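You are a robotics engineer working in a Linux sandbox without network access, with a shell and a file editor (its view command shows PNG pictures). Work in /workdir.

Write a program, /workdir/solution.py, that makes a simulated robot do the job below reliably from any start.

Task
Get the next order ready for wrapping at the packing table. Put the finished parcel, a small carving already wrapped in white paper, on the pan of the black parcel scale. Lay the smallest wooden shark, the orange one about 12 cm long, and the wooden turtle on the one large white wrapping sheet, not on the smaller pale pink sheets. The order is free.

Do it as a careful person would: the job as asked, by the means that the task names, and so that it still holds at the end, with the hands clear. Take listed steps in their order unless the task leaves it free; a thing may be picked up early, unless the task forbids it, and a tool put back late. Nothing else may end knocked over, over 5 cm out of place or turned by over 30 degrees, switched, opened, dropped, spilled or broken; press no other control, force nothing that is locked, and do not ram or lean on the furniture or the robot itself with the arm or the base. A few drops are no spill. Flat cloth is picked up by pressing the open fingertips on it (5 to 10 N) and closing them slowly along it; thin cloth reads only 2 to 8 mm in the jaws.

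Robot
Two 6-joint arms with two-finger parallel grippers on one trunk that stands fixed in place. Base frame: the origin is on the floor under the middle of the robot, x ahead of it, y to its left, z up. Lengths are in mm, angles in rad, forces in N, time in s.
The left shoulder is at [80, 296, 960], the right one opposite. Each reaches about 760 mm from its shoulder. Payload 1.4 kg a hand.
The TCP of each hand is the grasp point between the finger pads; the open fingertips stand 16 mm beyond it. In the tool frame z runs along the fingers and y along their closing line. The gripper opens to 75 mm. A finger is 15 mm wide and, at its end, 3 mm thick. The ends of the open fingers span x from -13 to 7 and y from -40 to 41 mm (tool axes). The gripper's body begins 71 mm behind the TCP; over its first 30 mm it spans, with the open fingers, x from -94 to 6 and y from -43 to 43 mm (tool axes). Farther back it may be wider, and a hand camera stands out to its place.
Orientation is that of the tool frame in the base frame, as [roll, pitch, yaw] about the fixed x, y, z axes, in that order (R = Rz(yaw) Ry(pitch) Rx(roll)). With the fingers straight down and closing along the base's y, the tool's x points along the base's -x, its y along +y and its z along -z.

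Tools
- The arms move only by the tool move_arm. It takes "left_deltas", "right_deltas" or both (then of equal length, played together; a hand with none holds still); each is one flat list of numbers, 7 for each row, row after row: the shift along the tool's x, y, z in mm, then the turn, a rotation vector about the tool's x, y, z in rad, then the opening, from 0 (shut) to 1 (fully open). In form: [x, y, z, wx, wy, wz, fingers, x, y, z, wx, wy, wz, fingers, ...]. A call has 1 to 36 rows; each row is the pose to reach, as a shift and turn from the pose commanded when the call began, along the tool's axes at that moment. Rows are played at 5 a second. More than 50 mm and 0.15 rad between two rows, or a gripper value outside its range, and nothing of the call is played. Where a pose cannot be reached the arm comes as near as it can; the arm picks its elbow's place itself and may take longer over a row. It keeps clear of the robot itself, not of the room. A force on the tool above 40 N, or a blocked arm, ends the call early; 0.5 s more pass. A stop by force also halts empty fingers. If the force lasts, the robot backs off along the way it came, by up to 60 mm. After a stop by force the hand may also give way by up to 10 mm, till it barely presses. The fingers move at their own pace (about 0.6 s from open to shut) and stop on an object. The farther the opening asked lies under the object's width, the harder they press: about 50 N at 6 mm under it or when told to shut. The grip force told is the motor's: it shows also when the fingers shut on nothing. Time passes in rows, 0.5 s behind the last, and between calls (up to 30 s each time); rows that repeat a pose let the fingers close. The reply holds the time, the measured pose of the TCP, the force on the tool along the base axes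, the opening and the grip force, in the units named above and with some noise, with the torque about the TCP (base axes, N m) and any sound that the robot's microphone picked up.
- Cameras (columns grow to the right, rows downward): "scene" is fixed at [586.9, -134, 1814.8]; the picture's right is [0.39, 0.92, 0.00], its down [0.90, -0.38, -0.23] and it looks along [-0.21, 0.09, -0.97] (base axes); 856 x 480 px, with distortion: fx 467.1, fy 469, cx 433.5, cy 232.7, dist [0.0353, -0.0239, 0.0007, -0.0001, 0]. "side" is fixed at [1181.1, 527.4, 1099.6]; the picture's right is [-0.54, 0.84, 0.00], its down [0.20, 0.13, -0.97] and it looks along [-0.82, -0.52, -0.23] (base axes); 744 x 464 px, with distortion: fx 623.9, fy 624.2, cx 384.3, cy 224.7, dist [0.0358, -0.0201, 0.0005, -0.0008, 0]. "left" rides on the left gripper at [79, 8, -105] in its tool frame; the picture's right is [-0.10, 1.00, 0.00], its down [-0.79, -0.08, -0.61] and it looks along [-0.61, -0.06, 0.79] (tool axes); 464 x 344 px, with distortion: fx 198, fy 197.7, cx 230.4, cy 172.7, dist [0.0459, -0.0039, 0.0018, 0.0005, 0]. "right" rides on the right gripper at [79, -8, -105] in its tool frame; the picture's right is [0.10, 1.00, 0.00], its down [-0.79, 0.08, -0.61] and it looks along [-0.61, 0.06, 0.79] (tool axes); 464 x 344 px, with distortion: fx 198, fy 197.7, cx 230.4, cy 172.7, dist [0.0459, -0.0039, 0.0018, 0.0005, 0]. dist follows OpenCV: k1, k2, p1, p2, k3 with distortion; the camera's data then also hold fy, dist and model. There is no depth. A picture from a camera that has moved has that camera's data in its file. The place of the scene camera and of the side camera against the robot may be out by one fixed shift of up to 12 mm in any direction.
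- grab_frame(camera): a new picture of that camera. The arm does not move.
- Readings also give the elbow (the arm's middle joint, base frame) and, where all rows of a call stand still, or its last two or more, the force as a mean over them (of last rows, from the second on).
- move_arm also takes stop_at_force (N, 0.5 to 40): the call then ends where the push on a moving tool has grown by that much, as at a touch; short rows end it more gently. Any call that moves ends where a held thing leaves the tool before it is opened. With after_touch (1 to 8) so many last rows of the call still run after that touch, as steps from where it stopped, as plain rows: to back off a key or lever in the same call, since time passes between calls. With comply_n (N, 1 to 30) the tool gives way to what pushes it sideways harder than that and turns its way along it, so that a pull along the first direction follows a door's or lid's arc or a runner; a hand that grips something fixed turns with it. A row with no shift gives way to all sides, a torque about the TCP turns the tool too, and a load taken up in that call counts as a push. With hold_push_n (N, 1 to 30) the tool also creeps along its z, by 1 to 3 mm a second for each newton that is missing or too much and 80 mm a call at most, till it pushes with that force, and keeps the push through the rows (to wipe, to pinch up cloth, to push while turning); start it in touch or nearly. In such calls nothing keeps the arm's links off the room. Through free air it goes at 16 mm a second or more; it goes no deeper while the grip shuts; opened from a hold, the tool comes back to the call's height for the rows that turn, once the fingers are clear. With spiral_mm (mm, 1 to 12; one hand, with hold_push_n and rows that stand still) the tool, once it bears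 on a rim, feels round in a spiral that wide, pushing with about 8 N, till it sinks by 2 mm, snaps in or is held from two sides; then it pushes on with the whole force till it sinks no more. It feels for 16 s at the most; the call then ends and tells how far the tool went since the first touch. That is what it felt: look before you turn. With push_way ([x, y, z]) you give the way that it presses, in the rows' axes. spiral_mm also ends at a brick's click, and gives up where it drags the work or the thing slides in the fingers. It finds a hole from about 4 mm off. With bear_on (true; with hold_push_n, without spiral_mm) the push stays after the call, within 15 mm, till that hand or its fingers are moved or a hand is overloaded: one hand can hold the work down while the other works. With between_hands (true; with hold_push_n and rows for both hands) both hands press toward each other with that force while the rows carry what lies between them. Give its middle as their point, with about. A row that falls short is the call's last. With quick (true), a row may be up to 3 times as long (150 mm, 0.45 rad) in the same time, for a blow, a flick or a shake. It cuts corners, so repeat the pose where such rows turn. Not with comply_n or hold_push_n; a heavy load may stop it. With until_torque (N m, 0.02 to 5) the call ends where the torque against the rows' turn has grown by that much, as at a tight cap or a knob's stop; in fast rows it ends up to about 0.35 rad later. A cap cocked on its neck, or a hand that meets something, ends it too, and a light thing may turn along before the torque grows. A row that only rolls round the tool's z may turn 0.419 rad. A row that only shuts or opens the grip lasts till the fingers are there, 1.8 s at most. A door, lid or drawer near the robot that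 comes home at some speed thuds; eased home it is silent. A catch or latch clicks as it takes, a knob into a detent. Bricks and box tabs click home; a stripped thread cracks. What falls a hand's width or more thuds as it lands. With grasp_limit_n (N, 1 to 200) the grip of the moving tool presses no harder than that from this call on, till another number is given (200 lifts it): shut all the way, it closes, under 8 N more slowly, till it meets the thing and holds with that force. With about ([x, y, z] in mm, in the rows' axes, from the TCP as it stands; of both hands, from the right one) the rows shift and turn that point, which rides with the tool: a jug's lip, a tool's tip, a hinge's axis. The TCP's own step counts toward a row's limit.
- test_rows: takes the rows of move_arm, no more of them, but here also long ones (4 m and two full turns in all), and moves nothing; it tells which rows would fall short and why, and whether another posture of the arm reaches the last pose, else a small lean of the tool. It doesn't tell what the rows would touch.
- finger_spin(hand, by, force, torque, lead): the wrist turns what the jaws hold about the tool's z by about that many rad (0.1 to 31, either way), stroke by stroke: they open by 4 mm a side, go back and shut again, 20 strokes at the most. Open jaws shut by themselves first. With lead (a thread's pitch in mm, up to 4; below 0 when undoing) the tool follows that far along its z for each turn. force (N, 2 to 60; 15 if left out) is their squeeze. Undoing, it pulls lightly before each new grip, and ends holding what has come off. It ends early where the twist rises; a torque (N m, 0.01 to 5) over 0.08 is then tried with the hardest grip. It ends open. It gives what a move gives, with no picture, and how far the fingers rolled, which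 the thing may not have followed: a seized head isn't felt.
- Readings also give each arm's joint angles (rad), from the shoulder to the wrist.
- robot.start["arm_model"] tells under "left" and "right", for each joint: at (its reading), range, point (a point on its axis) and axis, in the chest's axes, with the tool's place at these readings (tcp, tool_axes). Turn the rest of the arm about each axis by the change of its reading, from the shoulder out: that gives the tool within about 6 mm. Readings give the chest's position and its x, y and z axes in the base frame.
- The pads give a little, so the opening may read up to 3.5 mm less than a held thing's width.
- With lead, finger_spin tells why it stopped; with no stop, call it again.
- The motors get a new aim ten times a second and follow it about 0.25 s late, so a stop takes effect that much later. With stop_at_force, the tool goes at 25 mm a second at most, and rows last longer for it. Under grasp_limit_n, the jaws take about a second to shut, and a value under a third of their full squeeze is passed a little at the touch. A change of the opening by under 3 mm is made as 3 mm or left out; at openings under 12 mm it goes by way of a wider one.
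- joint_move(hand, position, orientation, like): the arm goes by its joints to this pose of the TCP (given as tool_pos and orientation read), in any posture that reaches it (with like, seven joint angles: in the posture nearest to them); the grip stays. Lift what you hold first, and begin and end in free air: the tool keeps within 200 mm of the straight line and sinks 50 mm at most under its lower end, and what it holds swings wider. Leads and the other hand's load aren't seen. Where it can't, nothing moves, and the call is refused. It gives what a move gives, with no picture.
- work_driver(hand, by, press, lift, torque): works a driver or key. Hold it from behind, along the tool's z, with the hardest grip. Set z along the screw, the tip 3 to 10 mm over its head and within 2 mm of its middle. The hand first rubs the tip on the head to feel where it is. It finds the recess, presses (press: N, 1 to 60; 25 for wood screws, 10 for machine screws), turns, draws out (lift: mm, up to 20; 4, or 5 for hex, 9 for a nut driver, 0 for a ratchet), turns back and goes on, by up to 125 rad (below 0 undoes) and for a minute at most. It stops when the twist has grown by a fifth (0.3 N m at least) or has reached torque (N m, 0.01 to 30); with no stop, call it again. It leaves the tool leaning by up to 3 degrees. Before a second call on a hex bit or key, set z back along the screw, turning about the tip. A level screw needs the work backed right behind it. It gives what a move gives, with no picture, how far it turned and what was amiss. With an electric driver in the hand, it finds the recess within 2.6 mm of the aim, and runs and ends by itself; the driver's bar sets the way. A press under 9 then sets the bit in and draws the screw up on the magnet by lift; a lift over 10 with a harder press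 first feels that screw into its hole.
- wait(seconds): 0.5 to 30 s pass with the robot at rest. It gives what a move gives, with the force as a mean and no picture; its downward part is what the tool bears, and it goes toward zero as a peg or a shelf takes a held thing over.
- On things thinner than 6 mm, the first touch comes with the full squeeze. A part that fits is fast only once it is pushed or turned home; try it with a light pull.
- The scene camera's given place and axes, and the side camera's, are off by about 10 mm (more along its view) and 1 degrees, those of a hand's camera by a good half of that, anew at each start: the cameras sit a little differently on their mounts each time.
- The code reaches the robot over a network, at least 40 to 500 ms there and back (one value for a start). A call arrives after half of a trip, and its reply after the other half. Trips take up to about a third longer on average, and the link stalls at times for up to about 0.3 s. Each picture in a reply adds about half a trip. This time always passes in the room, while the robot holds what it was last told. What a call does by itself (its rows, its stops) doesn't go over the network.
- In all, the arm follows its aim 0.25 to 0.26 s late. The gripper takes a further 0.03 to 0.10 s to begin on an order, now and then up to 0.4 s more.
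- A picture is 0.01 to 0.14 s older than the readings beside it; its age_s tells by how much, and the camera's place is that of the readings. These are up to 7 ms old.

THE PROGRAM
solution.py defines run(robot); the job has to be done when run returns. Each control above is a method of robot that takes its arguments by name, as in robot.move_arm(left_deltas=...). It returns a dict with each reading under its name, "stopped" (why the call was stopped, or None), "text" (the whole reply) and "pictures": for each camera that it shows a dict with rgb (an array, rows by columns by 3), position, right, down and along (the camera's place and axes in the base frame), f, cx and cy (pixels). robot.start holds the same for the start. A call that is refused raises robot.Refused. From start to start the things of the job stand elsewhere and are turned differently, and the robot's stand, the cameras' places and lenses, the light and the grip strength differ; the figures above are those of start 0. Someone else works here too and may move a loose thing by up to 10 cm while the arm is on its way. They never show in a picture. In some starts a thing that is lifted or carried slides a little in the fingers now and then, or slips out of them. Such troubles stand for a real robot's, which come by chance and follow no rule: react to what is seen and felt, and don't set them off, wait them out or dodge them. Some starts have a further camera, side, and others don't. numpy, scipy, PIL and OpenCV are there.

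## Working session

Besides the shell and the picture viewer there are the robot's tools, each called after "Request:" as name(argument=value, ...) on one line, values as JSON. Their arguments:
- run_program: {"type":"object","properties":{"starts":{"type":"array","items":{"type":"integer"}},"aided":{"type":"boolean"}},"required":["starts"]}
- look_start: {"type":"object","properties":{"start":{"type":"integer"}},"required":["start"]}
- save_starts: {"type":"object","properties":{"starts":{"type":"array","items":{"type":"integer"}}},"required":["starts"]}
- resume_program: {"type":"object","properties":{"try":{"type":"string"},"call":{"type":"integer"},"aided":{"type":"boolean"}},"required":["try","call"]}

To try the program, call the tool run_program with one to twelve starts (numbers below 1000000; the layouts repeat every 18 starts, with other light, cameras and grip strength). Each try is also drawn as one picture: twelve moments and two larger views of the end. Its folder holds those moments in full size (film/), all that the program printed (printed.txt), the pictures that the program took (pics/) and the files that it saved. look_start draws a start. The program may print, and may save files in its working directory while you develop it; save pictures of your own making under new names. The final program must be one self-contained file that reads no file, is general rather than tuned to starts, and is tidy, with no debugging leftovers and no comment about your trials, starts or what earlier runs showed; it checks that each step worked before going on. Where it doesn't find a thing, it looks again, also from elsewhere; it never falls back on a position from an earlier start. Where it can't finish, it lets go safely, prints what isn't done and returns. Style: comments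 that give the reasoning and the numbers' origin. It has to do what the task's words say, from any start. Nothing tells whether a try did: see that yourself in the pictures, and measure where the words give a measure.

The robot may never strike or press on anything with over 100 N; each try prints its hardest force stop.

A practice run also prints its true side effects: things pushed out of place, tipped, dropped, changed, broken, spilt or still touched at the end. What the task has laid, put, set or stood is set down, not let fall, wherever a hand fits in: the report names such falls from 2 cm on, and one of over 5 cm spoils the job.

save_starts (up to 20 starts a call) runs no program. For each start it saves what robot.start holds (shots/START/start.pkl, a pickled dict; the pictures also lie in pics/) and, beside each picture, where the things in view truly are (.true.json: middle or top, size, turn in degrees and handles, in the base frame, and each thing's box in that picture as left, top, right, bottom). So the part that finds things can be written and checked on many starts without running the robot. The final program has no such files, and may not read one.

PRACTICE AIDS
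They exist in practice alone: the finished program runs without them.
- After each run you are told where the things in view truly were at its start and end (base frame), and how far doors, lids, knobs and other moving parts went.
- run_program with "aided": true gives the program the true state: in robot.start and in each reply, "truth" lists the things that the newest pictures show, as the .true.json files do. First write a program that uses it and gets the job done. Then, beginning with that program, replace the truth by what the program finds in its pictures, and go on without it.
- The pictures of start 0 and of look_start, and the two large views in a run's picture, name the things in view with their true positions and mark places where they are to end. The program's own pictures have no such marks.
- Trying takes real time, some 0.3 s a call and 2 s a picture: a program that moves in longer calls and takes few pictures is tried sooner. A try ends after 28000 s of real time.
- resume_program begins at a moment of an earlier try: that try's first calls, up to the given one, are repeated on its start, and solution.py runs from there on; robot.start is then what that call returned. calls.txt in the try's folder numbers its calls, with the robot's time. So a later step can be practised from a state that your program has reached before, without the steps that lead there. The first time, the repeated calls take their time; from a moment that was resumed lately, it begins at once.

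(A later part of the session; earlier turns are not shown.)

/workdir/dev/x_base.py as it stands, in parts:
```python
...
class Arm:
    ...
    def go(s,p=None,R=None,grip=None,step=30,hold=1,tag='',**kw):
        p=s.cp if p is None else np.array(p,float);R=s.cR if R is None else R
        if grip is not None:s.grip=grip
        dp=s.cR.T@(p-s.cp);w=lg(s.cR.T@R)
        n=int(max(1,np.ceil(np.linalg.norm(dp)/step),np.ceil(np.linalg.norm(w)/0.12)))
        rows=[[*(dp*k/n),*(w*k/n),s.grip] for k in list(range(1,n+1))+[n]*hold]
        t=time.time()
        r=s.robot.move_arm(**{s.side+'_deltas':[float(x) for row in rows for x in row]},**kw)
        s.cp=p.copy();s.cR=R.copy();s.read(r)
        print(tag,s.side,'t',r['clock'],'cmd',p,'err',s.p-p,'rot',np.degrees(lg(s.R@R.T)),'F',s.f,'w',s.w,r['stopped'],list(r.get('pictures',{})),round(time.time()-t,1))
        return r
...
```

```bash
cd /workdir; ls runs/002_start0 runs/002_start0/pics | head -40; head -40 runs/002_start0/printed.txt | cut -c1-260; head -5 runs/002_start0/calls.txt | cut -c1-200; cat > dev/logmont.py <<'E'
import pickle, sys, numpy as np, cv2
L=pickle.load(open(sys.argv[1]+'/log.pkl','rb')); out=sys.argv[2]; cols=int(sys.argv[3]); cams=sys.argv[4].split(',')
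sel=list(map(int,sys.argv[5:]))
ims=[]
for i,(n,k,r) in enumerate(L):
    if sel and i not in sel: continue
    if i==0 and not sel: continue
    for c,p in r.get('pictures',{}).items():
        if c in cams:
            im=p['rgb'][:,:,::-1].copy(); cv2.putText(im,str(i),(5,25),0,0.8,(0,255,0),2); ims.append(im)
H=max(i.shape[0] for i in ims); W=max(i.shape[1] for i in ims)
rows=(len(ims)+cols-1)//cols
M=np.zeros((rows*H,cols*W,3),np.uint8)
for k,i in enumerate(ims):
    M[k//cols*H:k//cols*H+i.shape[0],k%cols*W:k%cols*W+i.shape[1]]=i
cv2.imwrite(out,M)
E
python3 dev/logmont.py runs/002_start0 dev/m0.png 4 left,right
```

```text
runs/002_start0:
calls.txt
film
film.png
log.pkl
pics
printed.txt
solution.py

runs/002_start0/pics:
000_left.json
000_left.png
000_right.json
000_right.png
000_scene.json
000_scene.png
000_side.json
000_side.png
003_left.json
003_left.png
005_left.json
005_left.png
009_left.json
009_left.png
011_left.json
011_left.png
015_left.json
015_left.png
018_left.json
018_left.png
023_left.json
023_left.png
025_left.json
025_left.png
029_left.json
029_left.png
031_left.json
031_left.png
035_left.json
035_left.png
<class 'list'> [{'name': 'carving wrapped in paper', 'centre': [634.0, -265.0, 766.0], 'size': [120.0, 50.0, 32.0], 'yaw': 22.0, 'tilt': 0, 'foot_top_z': [750.0, 782.0]}, {'name': 'parcel scale pan', 'top': [447.0, -300.0, 767.0], 'size': [146.0, 140.0], 'yaw'
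(array([-0.19,  0.24,  1.55,  1.34,  0.01, -0.19]), np.float64(408.97059615025455)) [0.192, 0.244, 0.0, 1.553, 1.34, 1.578, 0.194]
(array([-0.51,  0.12,  1.83,  1.19, -0.01, -0.5 ]), np.float64(360.8577441681949)) [-0.508, 0.12, 0.0, 1.833, 1.19, 1.581, -0.499]
 left t 2.4 cmd [448. 418. 900.] err [-0.8 -0.1  3. ] rot [ 0.61 -0.29  0.21] F [-6.1 -1.7 -1. ] w 75.0 None [] 2.4
clock: 2.4
left_tool_pos: [447.2, 417.9, 903.0]
left_orientation: [3.131, 0.005, -3.138]
left_wrist_force: [-6.1, -1.7, -1.0]
left_wrist_torque: [0.05, -0.03, 0.03]
left_grip_width: 75.0
left_finger_force: 0.1
left_joint angles: [-0.264, 0.716, 0.0, 1.157, 1.26, 1.58, -0.26]
left_elbow: [246.7, 350.0, 1159.1]
right_tool_pos: [278.0, -447.4, 946.5]
right_orientation: [-3.133, -0.005, 3.133]
right_wrist_force: [0.3, -1.1, 0.2]
right_wrist_torque: [0.02, -0.04, 0.01]
right_grip_width: 75.0
right_finger_force: 0.0
right_joint angles: [-0.508, 0.12, 0.0, 1.833, 1.19, 1.581, -0.499]
right_elbow: [104.8, -324.9, 1221.8]
left joints allow a turn about the tool's z of: [1.745, -2.443]
chest position: [-0.0, -0.1, 960.0]
chest axes: [[1.0, 0.0, 0.0], [0.0, 1.0, 0.0], [0.0, 0.0, 1.0]]
 left t 3.6 cmd [448. 418. 860.] err [1.3 0.9 5.7] rot [ 0.72 -0.57  0.21] F [1.3 0.4 1.5] w 75.0 None [] 1.3
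['stopped', 'text', 'taken', 'truth', 'pictures']
 left t 4.8 cmd [448. 418. 825.] err [2.1 1.  6. ] rot [ 0.72 -0.57  0.09] F [ 0.5 -0.7  2.4] w 75.0 None [] 1.0
 left t 6.1 cmd [448. 418. 860.] err [-4.6 -0.6 -8.7] rot [0.2  1.43 0.2 ] F [-0.3 -0.4 -1.5] w 75.0 None [] 1.5
 left t 9.1 cmd [448. 418. 860.] err [-1.1  1.5 -4.7] rot [-0.11  0.73  0.6 ] F [ 7.9  2.1 -0.6] w 75.0 None [] 3.2
['stopped', 'text', 'taken', 'truth', 'pictures']
 left t 10.4 cmd [448. 418. 825.] err [2.2 2.1 5.6] rot [ 0.21 -1.    0.48] F [-0.1 -0.2  1.8] w 75.0 None [] 1.0
 left t 11.7 cmd [448. 418. 860.] err [-4.   0.4 -7.8] rot [-0.11  0.92  0.48] F [ 0.1  0.2 -2. ] w 75.0 None [] 1.3
 left t 16.4 cmd [448. 418. 860.] err [-0.6 -1.1 -5.2] rot [-0.37  0.79 -0.14] F [ 3.5  0.3 -0.8] w 75.0 None [] 3.9
['stopped', 'text', 'taken', 'truth', 'pictures']
 left t 17.7 cmd [448. 418. 825.] err [3.9 0.7 7.2] rot [ 0.4  -0.87 -0.14] F [ 0.9 -1.5  1.6] w 75.0 None [] 1.3
 left t 19.0 cmd [448. 418. 860.] err [-3.3 -2.  -8.6] rot [-0.43  1.25 -0.15] F [ 0.   0.4 -1.7] w 75.0 None [] 0.9
 left t 21.8 cmd [451. 328. 900.] err [-1.9  0.6 -7.8] rot [-0.21  1.32  0.61] F [ 0.5  0.3 -1.8] w 75.0 None [] 2.3
 left t 23.0 cmd [451. 328. 860.] err [2.4 0.9 5.3] rot [-0.09 -0.63  0.49] F [0.4 0.  1.1] w 75.0 None [] 1.2
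['stopped', 'text', 'taken', 'truth', 'pictures']
 left t 24.2 cmd [451. 328. 825.] err [2.9 0.8 5.6] rot [-0.09 -0.63  0.49] F [-0.6  1.1  1.4] w 75.0 None [] 1.1
1 2.4 s move_arm
2 3.6 s move_arm
3 3.6 s grab_frame
4 4.8 s move_arm
5 4.9 s grab_frame
```

View /workdir/dev/m0.png

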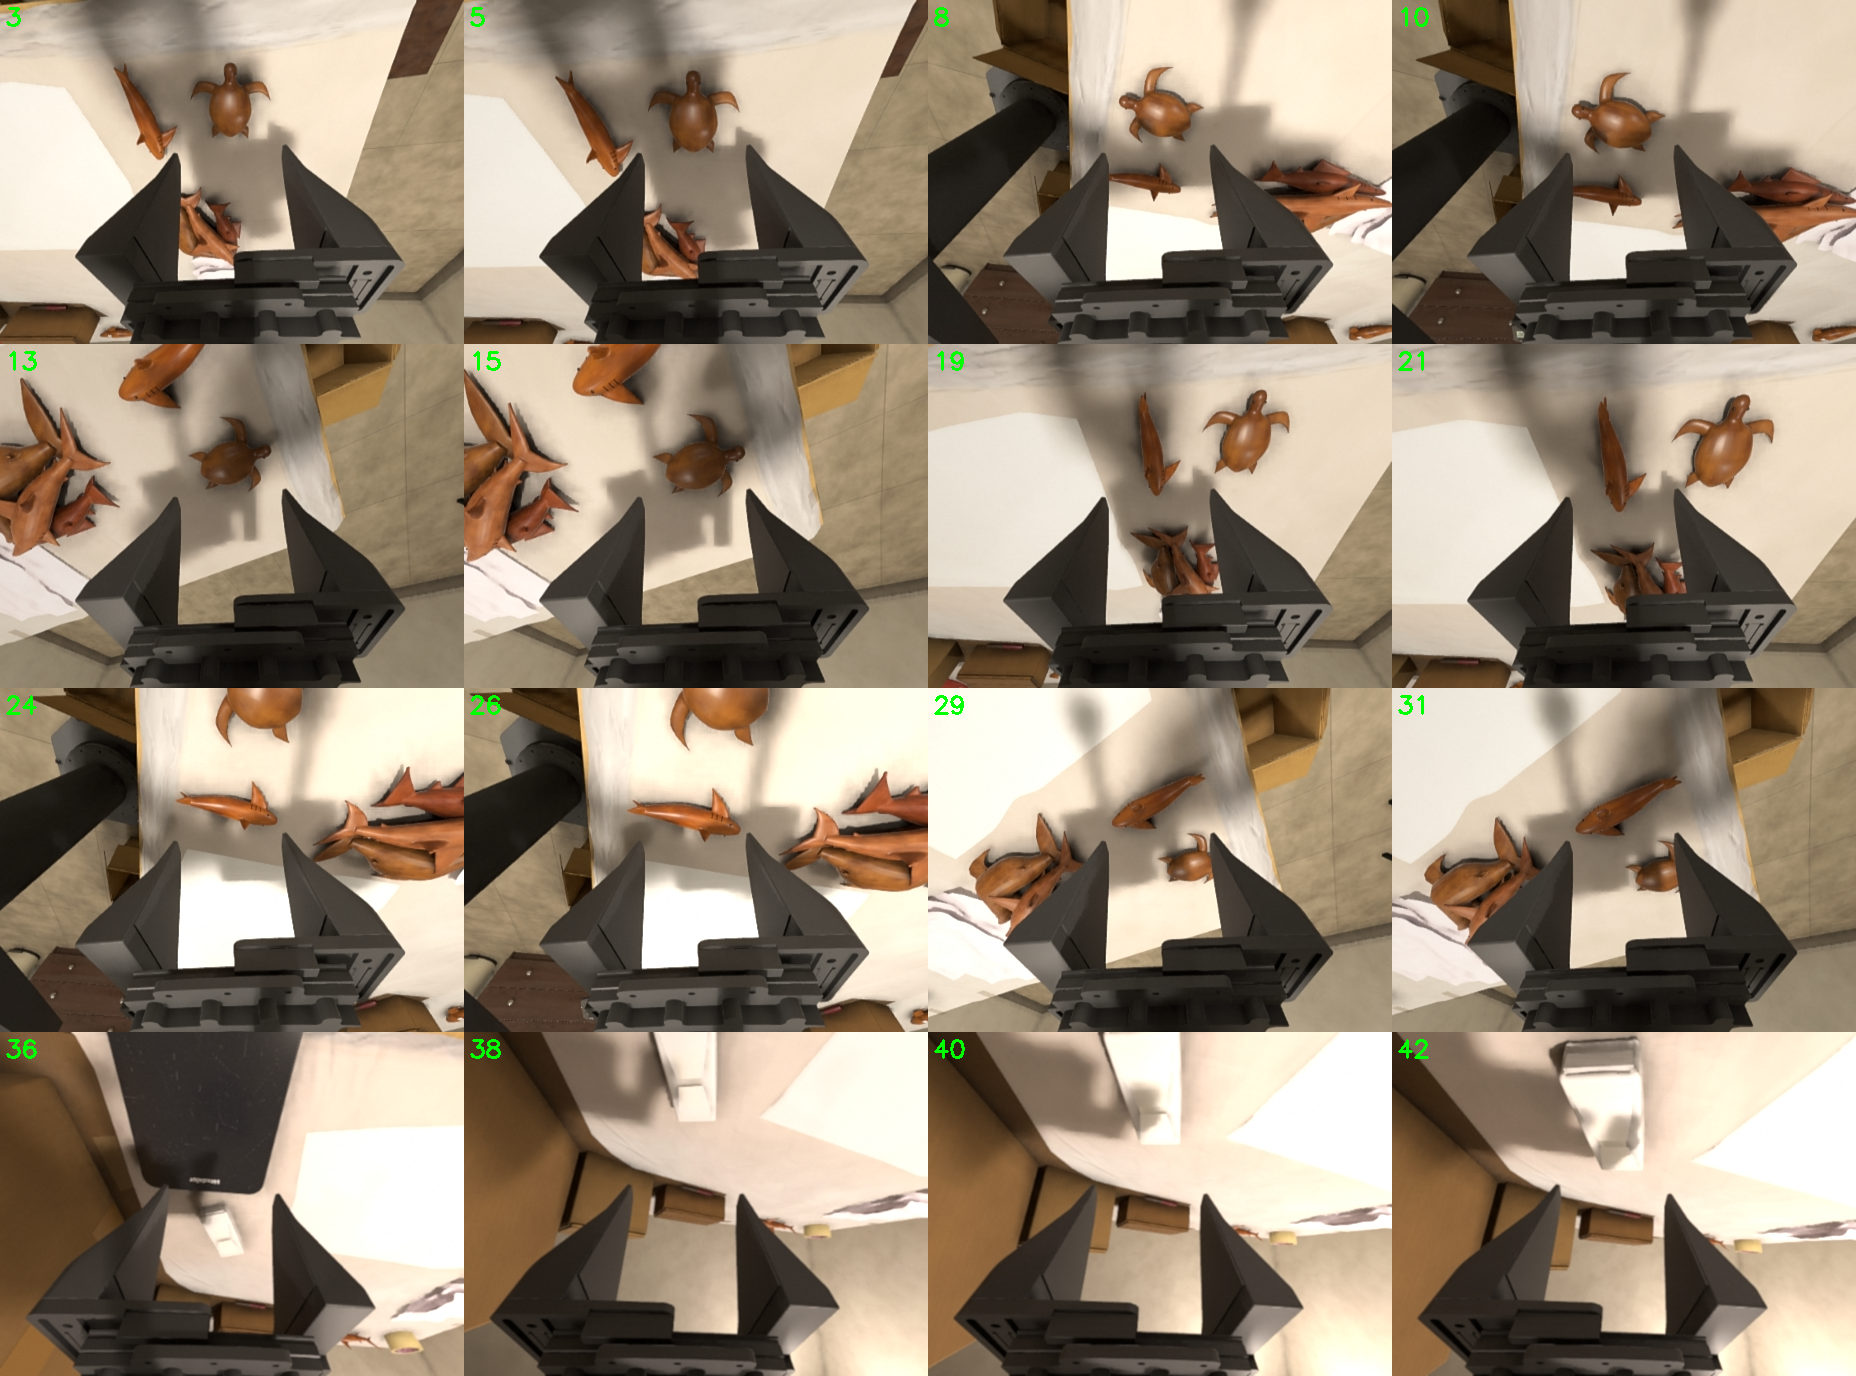

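```bash
cd /workdir; cat > dev/camfit.py <<'E'
import pickle, json, sys, numpy as np, cv2, itertools
from scipy.optimize import least_squares
from scipy.spatial.transform import Rotation as Rot
np.set_printoptions(precision=1, suppress=True, linewidth=170)
def proj(pic,R,c,X):
    Xc=(X-c)@R
    K=np.array([[pic['f'],0,pic['cx']],[0,pic['fy'],pic['cy']],[0,0,1]])
    return cv2.projectPoints(Xc,np.zeros(3),np.zeros(3),K,np.array(pic['dist']))[0].reshape(-1,2)
def corners(t):
    if 'corners' in t:
        c=np.array(t['corners']);lo=c.min(0);hi=c.max(0)
        return None
    if 'size' not in t or 'centre' not in t: return None
    S=np.array(list(itertools.product([-.5,.5],repeat=3)))*t['size']
    return S@Rot.from_euler('z',t['yaw'],degrees=True).as_matrix().T+t['centre']
def fit(s,cam,verbose=False):
    d=pickle.load(open(f'shots/{s}/start.pkl','rb'));pic=d['pictures'][cam]
    T=json.load(open(f'shots/{s}/pics/000_{cam}.true.json'))['things']
    R0=np.stack([pic['right'],pic['down'],pic['along']],1);c0=pic['position'];H,W=pic['rgb'].shape[:2]
    def res(x,pr=False):
        R=Rot.from_rotvec(x[:3]).as_matrix()@R0;c=c0+x[3:];out=[]
        for t in T:
            X=corners(t)
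            if X is None or 'box' not in t or 'carton' in t['name']:continue
            u=proj(pic,R,c,X);b=np.r_[u.min(0),u.max(0)];o=np.array(t['box'],float)
            ok=(o>0)&(o<[W,H,W,H]);w=0.3 if t['tilt']>2 else 1
            if pr:print(t['name'],b-o,ok)
            out+=list((b-o)[ok]*w)
        return np.r_[out,x[3:]/40]
    r=least_squares(res,np.zeros(6),loss='soft_l1',x_scale=[.01]*3+[3]*3)
    if verbose:res(r.x,True)
    return r.x,np.sqrt(np.mean(r.fun**2)),d,len(r.fun)
if __name__=='__main__':
    fit(0,'left',True);fit(0,'scene',True)
    for cam in ('left','scene'):
      for s in range(18):
        x,e,d,n=fit(s,cam)
        pic=d['pictures'][cam]
        p=np.array(d['left_tool_pos']) if cam=='left' else np.array([500,0,750.])
        print(cam,s,'rot',np.degrees(x[:3]),'cam',x[3:],'tcp',Rot.from_rotvec(x[:3]).apply(p-pic['position'])+pic['position']+x[3:]-p,round(e,2),n)
E
python3 dev/camfit.py
```

```text
carving wrapped in paper [-1.8  1.3  4.3 -2.7] [ True  True  True  True]
wooden orange shark carving [-7.5 -0.6  0.8  6.1] [ True  True  True  True]
wooden turtle carving [-16.8  -0.1   0.3   3.1] [ True  True  True  True]
parcel scale [-214.9  -43.4    8.1   10.4] [False  True  True  True]
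wooden pale shark carving [-15.9 -17.7  19.3   2. ] [ True  True  True  True]
wooden humpback whale carving [-17.4 -19.9  12.3  -5.1] [ True  True  True  True]
carving wrapped in paper [-0.8 -1.9  0.9 -1.1] [ True  True  True  True]
wooden orange shark carving [-13.9   0.3   4.6   7.9] [ True  True  True  True]
wooden turtle carving [-13.9  -3.3   1.3   8.7] [ True  True  True  True]
parcel scale [-0.3 -0.1  4.2  3.1] [ True  True  True  True]
wooden pale shark carving [-17.4 -10.6   1.1  16.2] [ True  True  True  True]
wooden humpback whale carving [-18.9 -16.5   2.7  20.5] [ True  True  True  True]
wooden dark shark carving [-16.5   3.5   0.5   5.9] [ True  True  True  True]
left 0 rot [ 3.2 -9.1 -0.2] cam [-65.2 -18.3 -13.2] tcp [-49.8 -13.1   0.4] 9.91 26
left 1 rot [ 2.7 -1.9  4.1] cam [-38.6 -27.1  13.8] tcp [-34.9 -16.5  16.3] 12.01 26
left 2 rot [ 6.7 -9.5  2.2] cam [-66.  -68.9 -22. ] tcp [-49.7 -54.   -7.5] 6.18 22
left 3 rot [  5.5 -11.4  -0.6] cam [-79.7 -54.7 -40.6] tcp [-60.7 -46.5 -23.3] 5.28 22
left 4 rot [  1.7 -16.7   3.7] cam [-79.9 -51.2 -87.5] tcp [-53.3 -42.5 -60.2] 8.03 21
left 5 rot [  6.6 -25.1  -2.5] cam [ -95.2  -19.1 -126.9] tcp [-58.6 -13.7 -83.6] 7.24 25
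left 6 rot [  6.4 -16.5  -0. ] cam [-81.1 -21.4 -36.8] tcp [-54.5 -11.2 -10.3] 17.07 29
left 7 rot [  4.6 -26.5   3.7] cam [-114.1  -33.5 -176.6] tcp [ -75.6  -20.3 -130.4] 8.5 26
left 8 rot [ 11.8 -28.6   1.5] cam [-129.   -67.  -124.7] tcp [-87.9 -47.4 -74.1] 12.4 26
left 9 rot [ 3.2 -5.7  3.4] cam [-39.2 -13.3 -22.2] tcp [-29.   -2.6 -14.1] 5.97 18
left 10 rot [  9.2 -39.6   2.6] cam [-162.8  -21.8 -179.5] tcp [-114.6   -5.7 -104.9] 12.08 21
left 11 rot [  5.  -15.7   2.2] cam [-100.6  -51.8  -47.3] tcp [-75.1 -40.2 -22.4] 5.45 26
left 12 rot [ 5.8 -5.  -0.9] cam [-36.8 -25.4  14.7] tcp [-28.1 -16.6  21.6] 15.62 22
left 13 rot [  7.2 -20.9  -0.4] cam [-110.5  -39.8 -112.3] tcp [-78.6 -29.4 -76.9] 7.41 26
left 14 rot [ 2.8 -7.8  4.9] cam [-56.4 -41.2 -21.3] tcp [-42.9 -28.9  -9.7] 15.04 26
left 15 rot [ 10.6 -17.5  -0.7] cam [-100.3  -70.8  -61.4] tcp [-72.5 -55.1 -32.6] 5.96 26
left 16 rot [ 10.2 -39.5   3.4] cam [-162.9  -60.4 -168.5] tcp [-114.5  -41.5  -94.2] 11.08 22
left 17 rot [ 5.3 -9.5  4.6] cam [-56.4 -48.1 -52.8] tcp [-40.2 -32.  -38.3] 6.75 18
scene 0 rot [ 1.7 -1.5  1. ] cam [-22.8 -36.6  13.5] tcp [ 1.6 -5.8 16.1] 4.12 31
scene 1 rot [2.6 2.2 0.1] cam [ 45.1 -27.8  51.4] tcp [-7.6 36.6 47.6] 4.05 28
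scene 2 rot [ 0.3  0.5 -1. ] cam [ 7.7  4.6 39.6] tcp [-3.2 11.8 40. ] 4.46 25
scene 3 rot [ 0.5 -0.7 -0.1] cam [-7.8  9.9 32.5] tcp [ 6.1 19.4 32.4] 4.66 27
scene 4 rot [ 3.7 -1.9  0.6] cam [-32.4 -73.2  43.5] tcp [ 4.2 -2.8 42.9] 5.86 27
scene 5 rot [ 0.5 -0.6  0.8] cam [-36.9 -14.7  18.4] tcp [-18.6  -2.5  16.1] 1.52 31
scene 6 rot [ 1.9  2.3 -1.6] cam [ 34.3 -69.5  56.9] tcp [-26.9 -17.9  55.9] 6.32 28
scene 7 rot [-0.4 -1.6  0.1] cam [ 3.  15.3 34.2] tcp [41.4  5.3 23.1] 4.29 31
scene 8 rot [ 1.9  0.1 -0.9] cam [  8.7 -21.1  41. ] tcp [ 3.7 16.2 32.6] 3.06 31
scene 9 rot [ 0.1  0.2 -0.3] cam [-10.5  -1.3  18.8] tcp [-14.2  -1.3  18.2] 5.54 19
scene 10 rot [ 3.8  1.3 -2.4] cam [ 55.4 -71.5  38.4] tcp [12.6 30.8 26.5] 5.23 28
scene 11 rot [ 3.4  2.1 -0.8] cam [ 54.  -74.4  41.9] tcp [11.3 -8.8 30.8] 4.52 27
scene 12 rot [ 1.7 -0.   1.2] cam [  2.9 -37.   30.8] tcp [10.6 -3.5 20.2] 2.49 31
scene 13 rot [ 1.8  2.3 -1.4] cam [ 27.3 -22.9  34.3] tcp [-20.8  14.4  33.1] 4.55 31
scene 14 rot [-2.2 -7.1  1.6] cam [-92.3  19.7  39.1] tcp [ 36.3 -24.9  14.6] 3.1 31
scene 15 rot [ 1.1 -3.4  1.1] cam [-53.2  -6.8  40.2] tcp [10.  11.5 34.6] 4.41 27
scene 16 rot [ 1.4  1.1 -0.1] cam [ 24.5 -10.1  31.1] tcp [-2.5 24.7 27.3] 3.86 28
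scene 17 rot [-1.6 -0.1 -0.2] cam [-12.   41.2  41.1] tcp [-10.2   9.5  46.5] 3.1 19
```

```bash
cd /workdir; cat > dev/util.py <<'E'
import pickle, json, glob, numpy as np, cv2
from scipy.spatial.transform import Rotation as Rot
np.set_printoptions(precision=2, suppress=True, linewidth=170)
def rv(v): return Rot.from_rotvec(v).as_matrix()
def Kof(p): return np.array([[p['f'],0,p['cx']],[0,p.get('fy',p['f']),p['cy']],[0,0,1]])
def pose(p): return np.stack([p['right'],p['down'],p['along']],1),np.array(p['position'],float)
def proj(p,X,R=None,c=None):
    if R is None:R,c=pose(p)
    Xc=(np.asarray(X,float)-c)@R
    x=Xc[...,0]/Xc[...,2];y=Xc[...,1]/Xc[...,2];r2=x*x+y*y
    k1,k2,p1,p2,k3=p['dist'];g=1+r2*(k1+r2*(k2+r2*k3))
    u=np.stack([p['f']*(x*g+2*p1*x*y+p2*(r2+2*x*x))+p['cx'],p['fy']*(y*g+p1*(r2+2*y*y)+2*p2*x*y)+p['cy']],-1)
    u[(Xc[...,2]<1)|(r2>2.6)]=-1e4
    return u
def rays(p,uv):
    n=cv2.undistortPointsIter(np.asarray(uv,float).reshape(-1,1,2),Kof(p),np.array(p['dist'],float),None,None,(3,30,1e-6)).reshape(-1,2)
    d=np.c_[n,np.ones(len(n))];return d/np.linalg.norm(d,axis=1)[:,None]
def ortho(p,x0,x1,y0,y1,z,s=1.,R=None,c=None):
    X,Y=np.meshgrid(np.arange(x0,x1,1/s),np.arange(y0,y1,1/s),indexing='ij')
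    u=proj(p,np.stack([X,Y,np.full_like(X,z)],-1),R,c).astype(np.float32)
    return cv2.remap(p['rgb'],u[...,0],u[...,1],cv2.INTER_CUBIC)
def shot(s):
    d=pickle.load(open(f'/workdir/shots/{s}/start.pkl','rb'));T={}
    for f in glob.glob(f'/workdir/shots/{s}/pics/*.true.json'):
        for t in json.load(open(f))['things']: T[t['name']]=t
    return d,T
def grid(ims,cols,out,rgb=True):
    H=max(i.shape[0] for i in ims); W=max(i.shape[1] for i in ims)
    rows=(len(ims)+cols-1)//cols
    M=np.zeros((rows*H,cols*W,3),np.uint8)
    for k,i in enumerate(ims):
        if i.ndim==2:i=np.dstack([i]*3)
        M[k//cols*H:k//cols*H+i.shape[0],k%cols*W:k%cols*W+i.shape[1]]=i
    cv2.imwrite(out,M[:,:,::-1] if rgb else M)
def rect(t):
    a=np.radians(t['yaw']);R=np.array([[np.cos(a),-np.sin(a)],[np.sin(a),np.cos(a)]])
    return (np.array([[1,1],[1,-1],[-1,-1],[-1,1]])*np.array(t['size'][:2])/2)@R.T+t.get('centre',t.get('top'))[:2]
E
cat > dev/t1.py <<'E'
from util import *
ims=[]
for s in range(12):
    d,T=shot(s);p=d['pictures']['left']
    x0,y0=280,-20
    im=ortho(p,x0,580,y0,600,756,0.75).copy()
    for n in ('wooden turtle carving','wooden orange shark carving'):
        cv2.polylines(im,[((rect(T[n])-[x0,y0])[:,::-1]*.75).astype(np.int32)],True,(0,255,0),1)
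    cv2.polylines(im,[((np.array(T['white wrapping sheet']['corners'])[:,:2]-[x0,y0])[:,::-1]*.75).astype(np.int32)],True,(0,255,0),1)
    ims.append(im)
grid(ims,4,'/workdir/dev/a.png')
E
cd dev; python3 t1.py
```

```text
(no output)
```

View /workdir/dev/a.png

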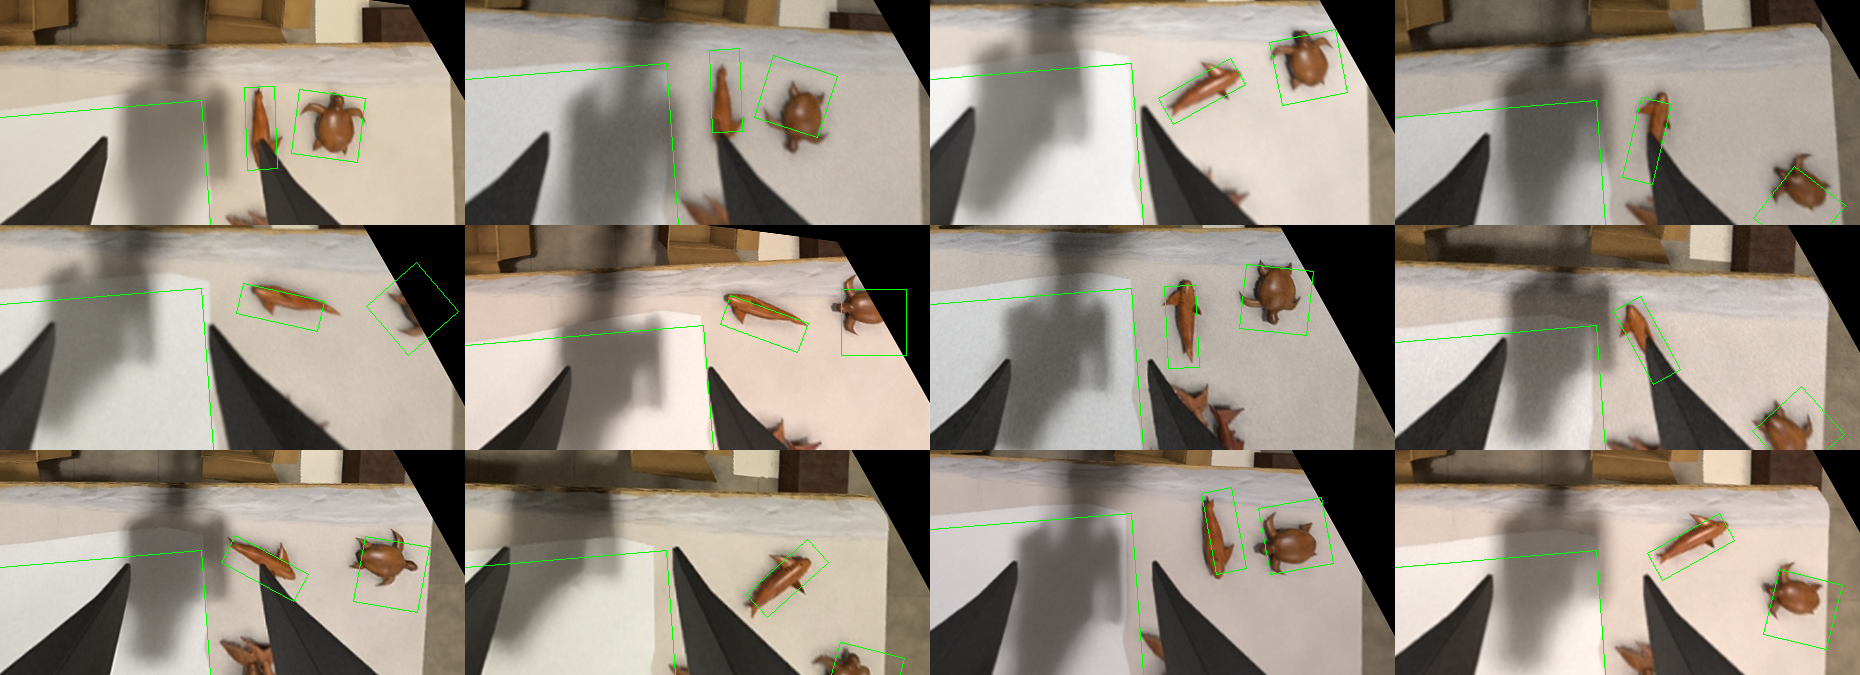

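```bash
cd /workdir/dev; cat > t2.py <<'E'
from util import *
ims=[]
for s in (0,1,5,9,13,17):
    d,T=shot(s);p=d['pictures']['scene']
    x0,y0=250,-560;sc=0.5
    im=ortho(p,x0,900,y0,680,752,sc).copy()
    f=cv2.GaussianBlur(im.astype(np.float32),(0,0),1.0)+4
    l=np.log(f)
    a=l[...,0]-l[...,1];b=l[...,1]-l[...,2]
    a-=np.median(a[200:,200:450]);b-=np.median(b[200:,200:450])
    g=lambda v,k:np.clip(128+v*k,0,255).astype(np.uint8)
    for n in ('wooden turtle carving','wooden orange shark carving','large sealed carton','parcel scale','parcel scale pan'):
        cv2.polylines(im,[((rect(T[n])-[x0,y0])[:,::-1]*sc).astype(np.int32)],True,(0,255,0),1)
    ims+=[im,g(a,2000),g(b,2000)]
grid(ims,3,'/workdir/dev/a.png')
E
python3 t2.py
```

```text
(no output)
```

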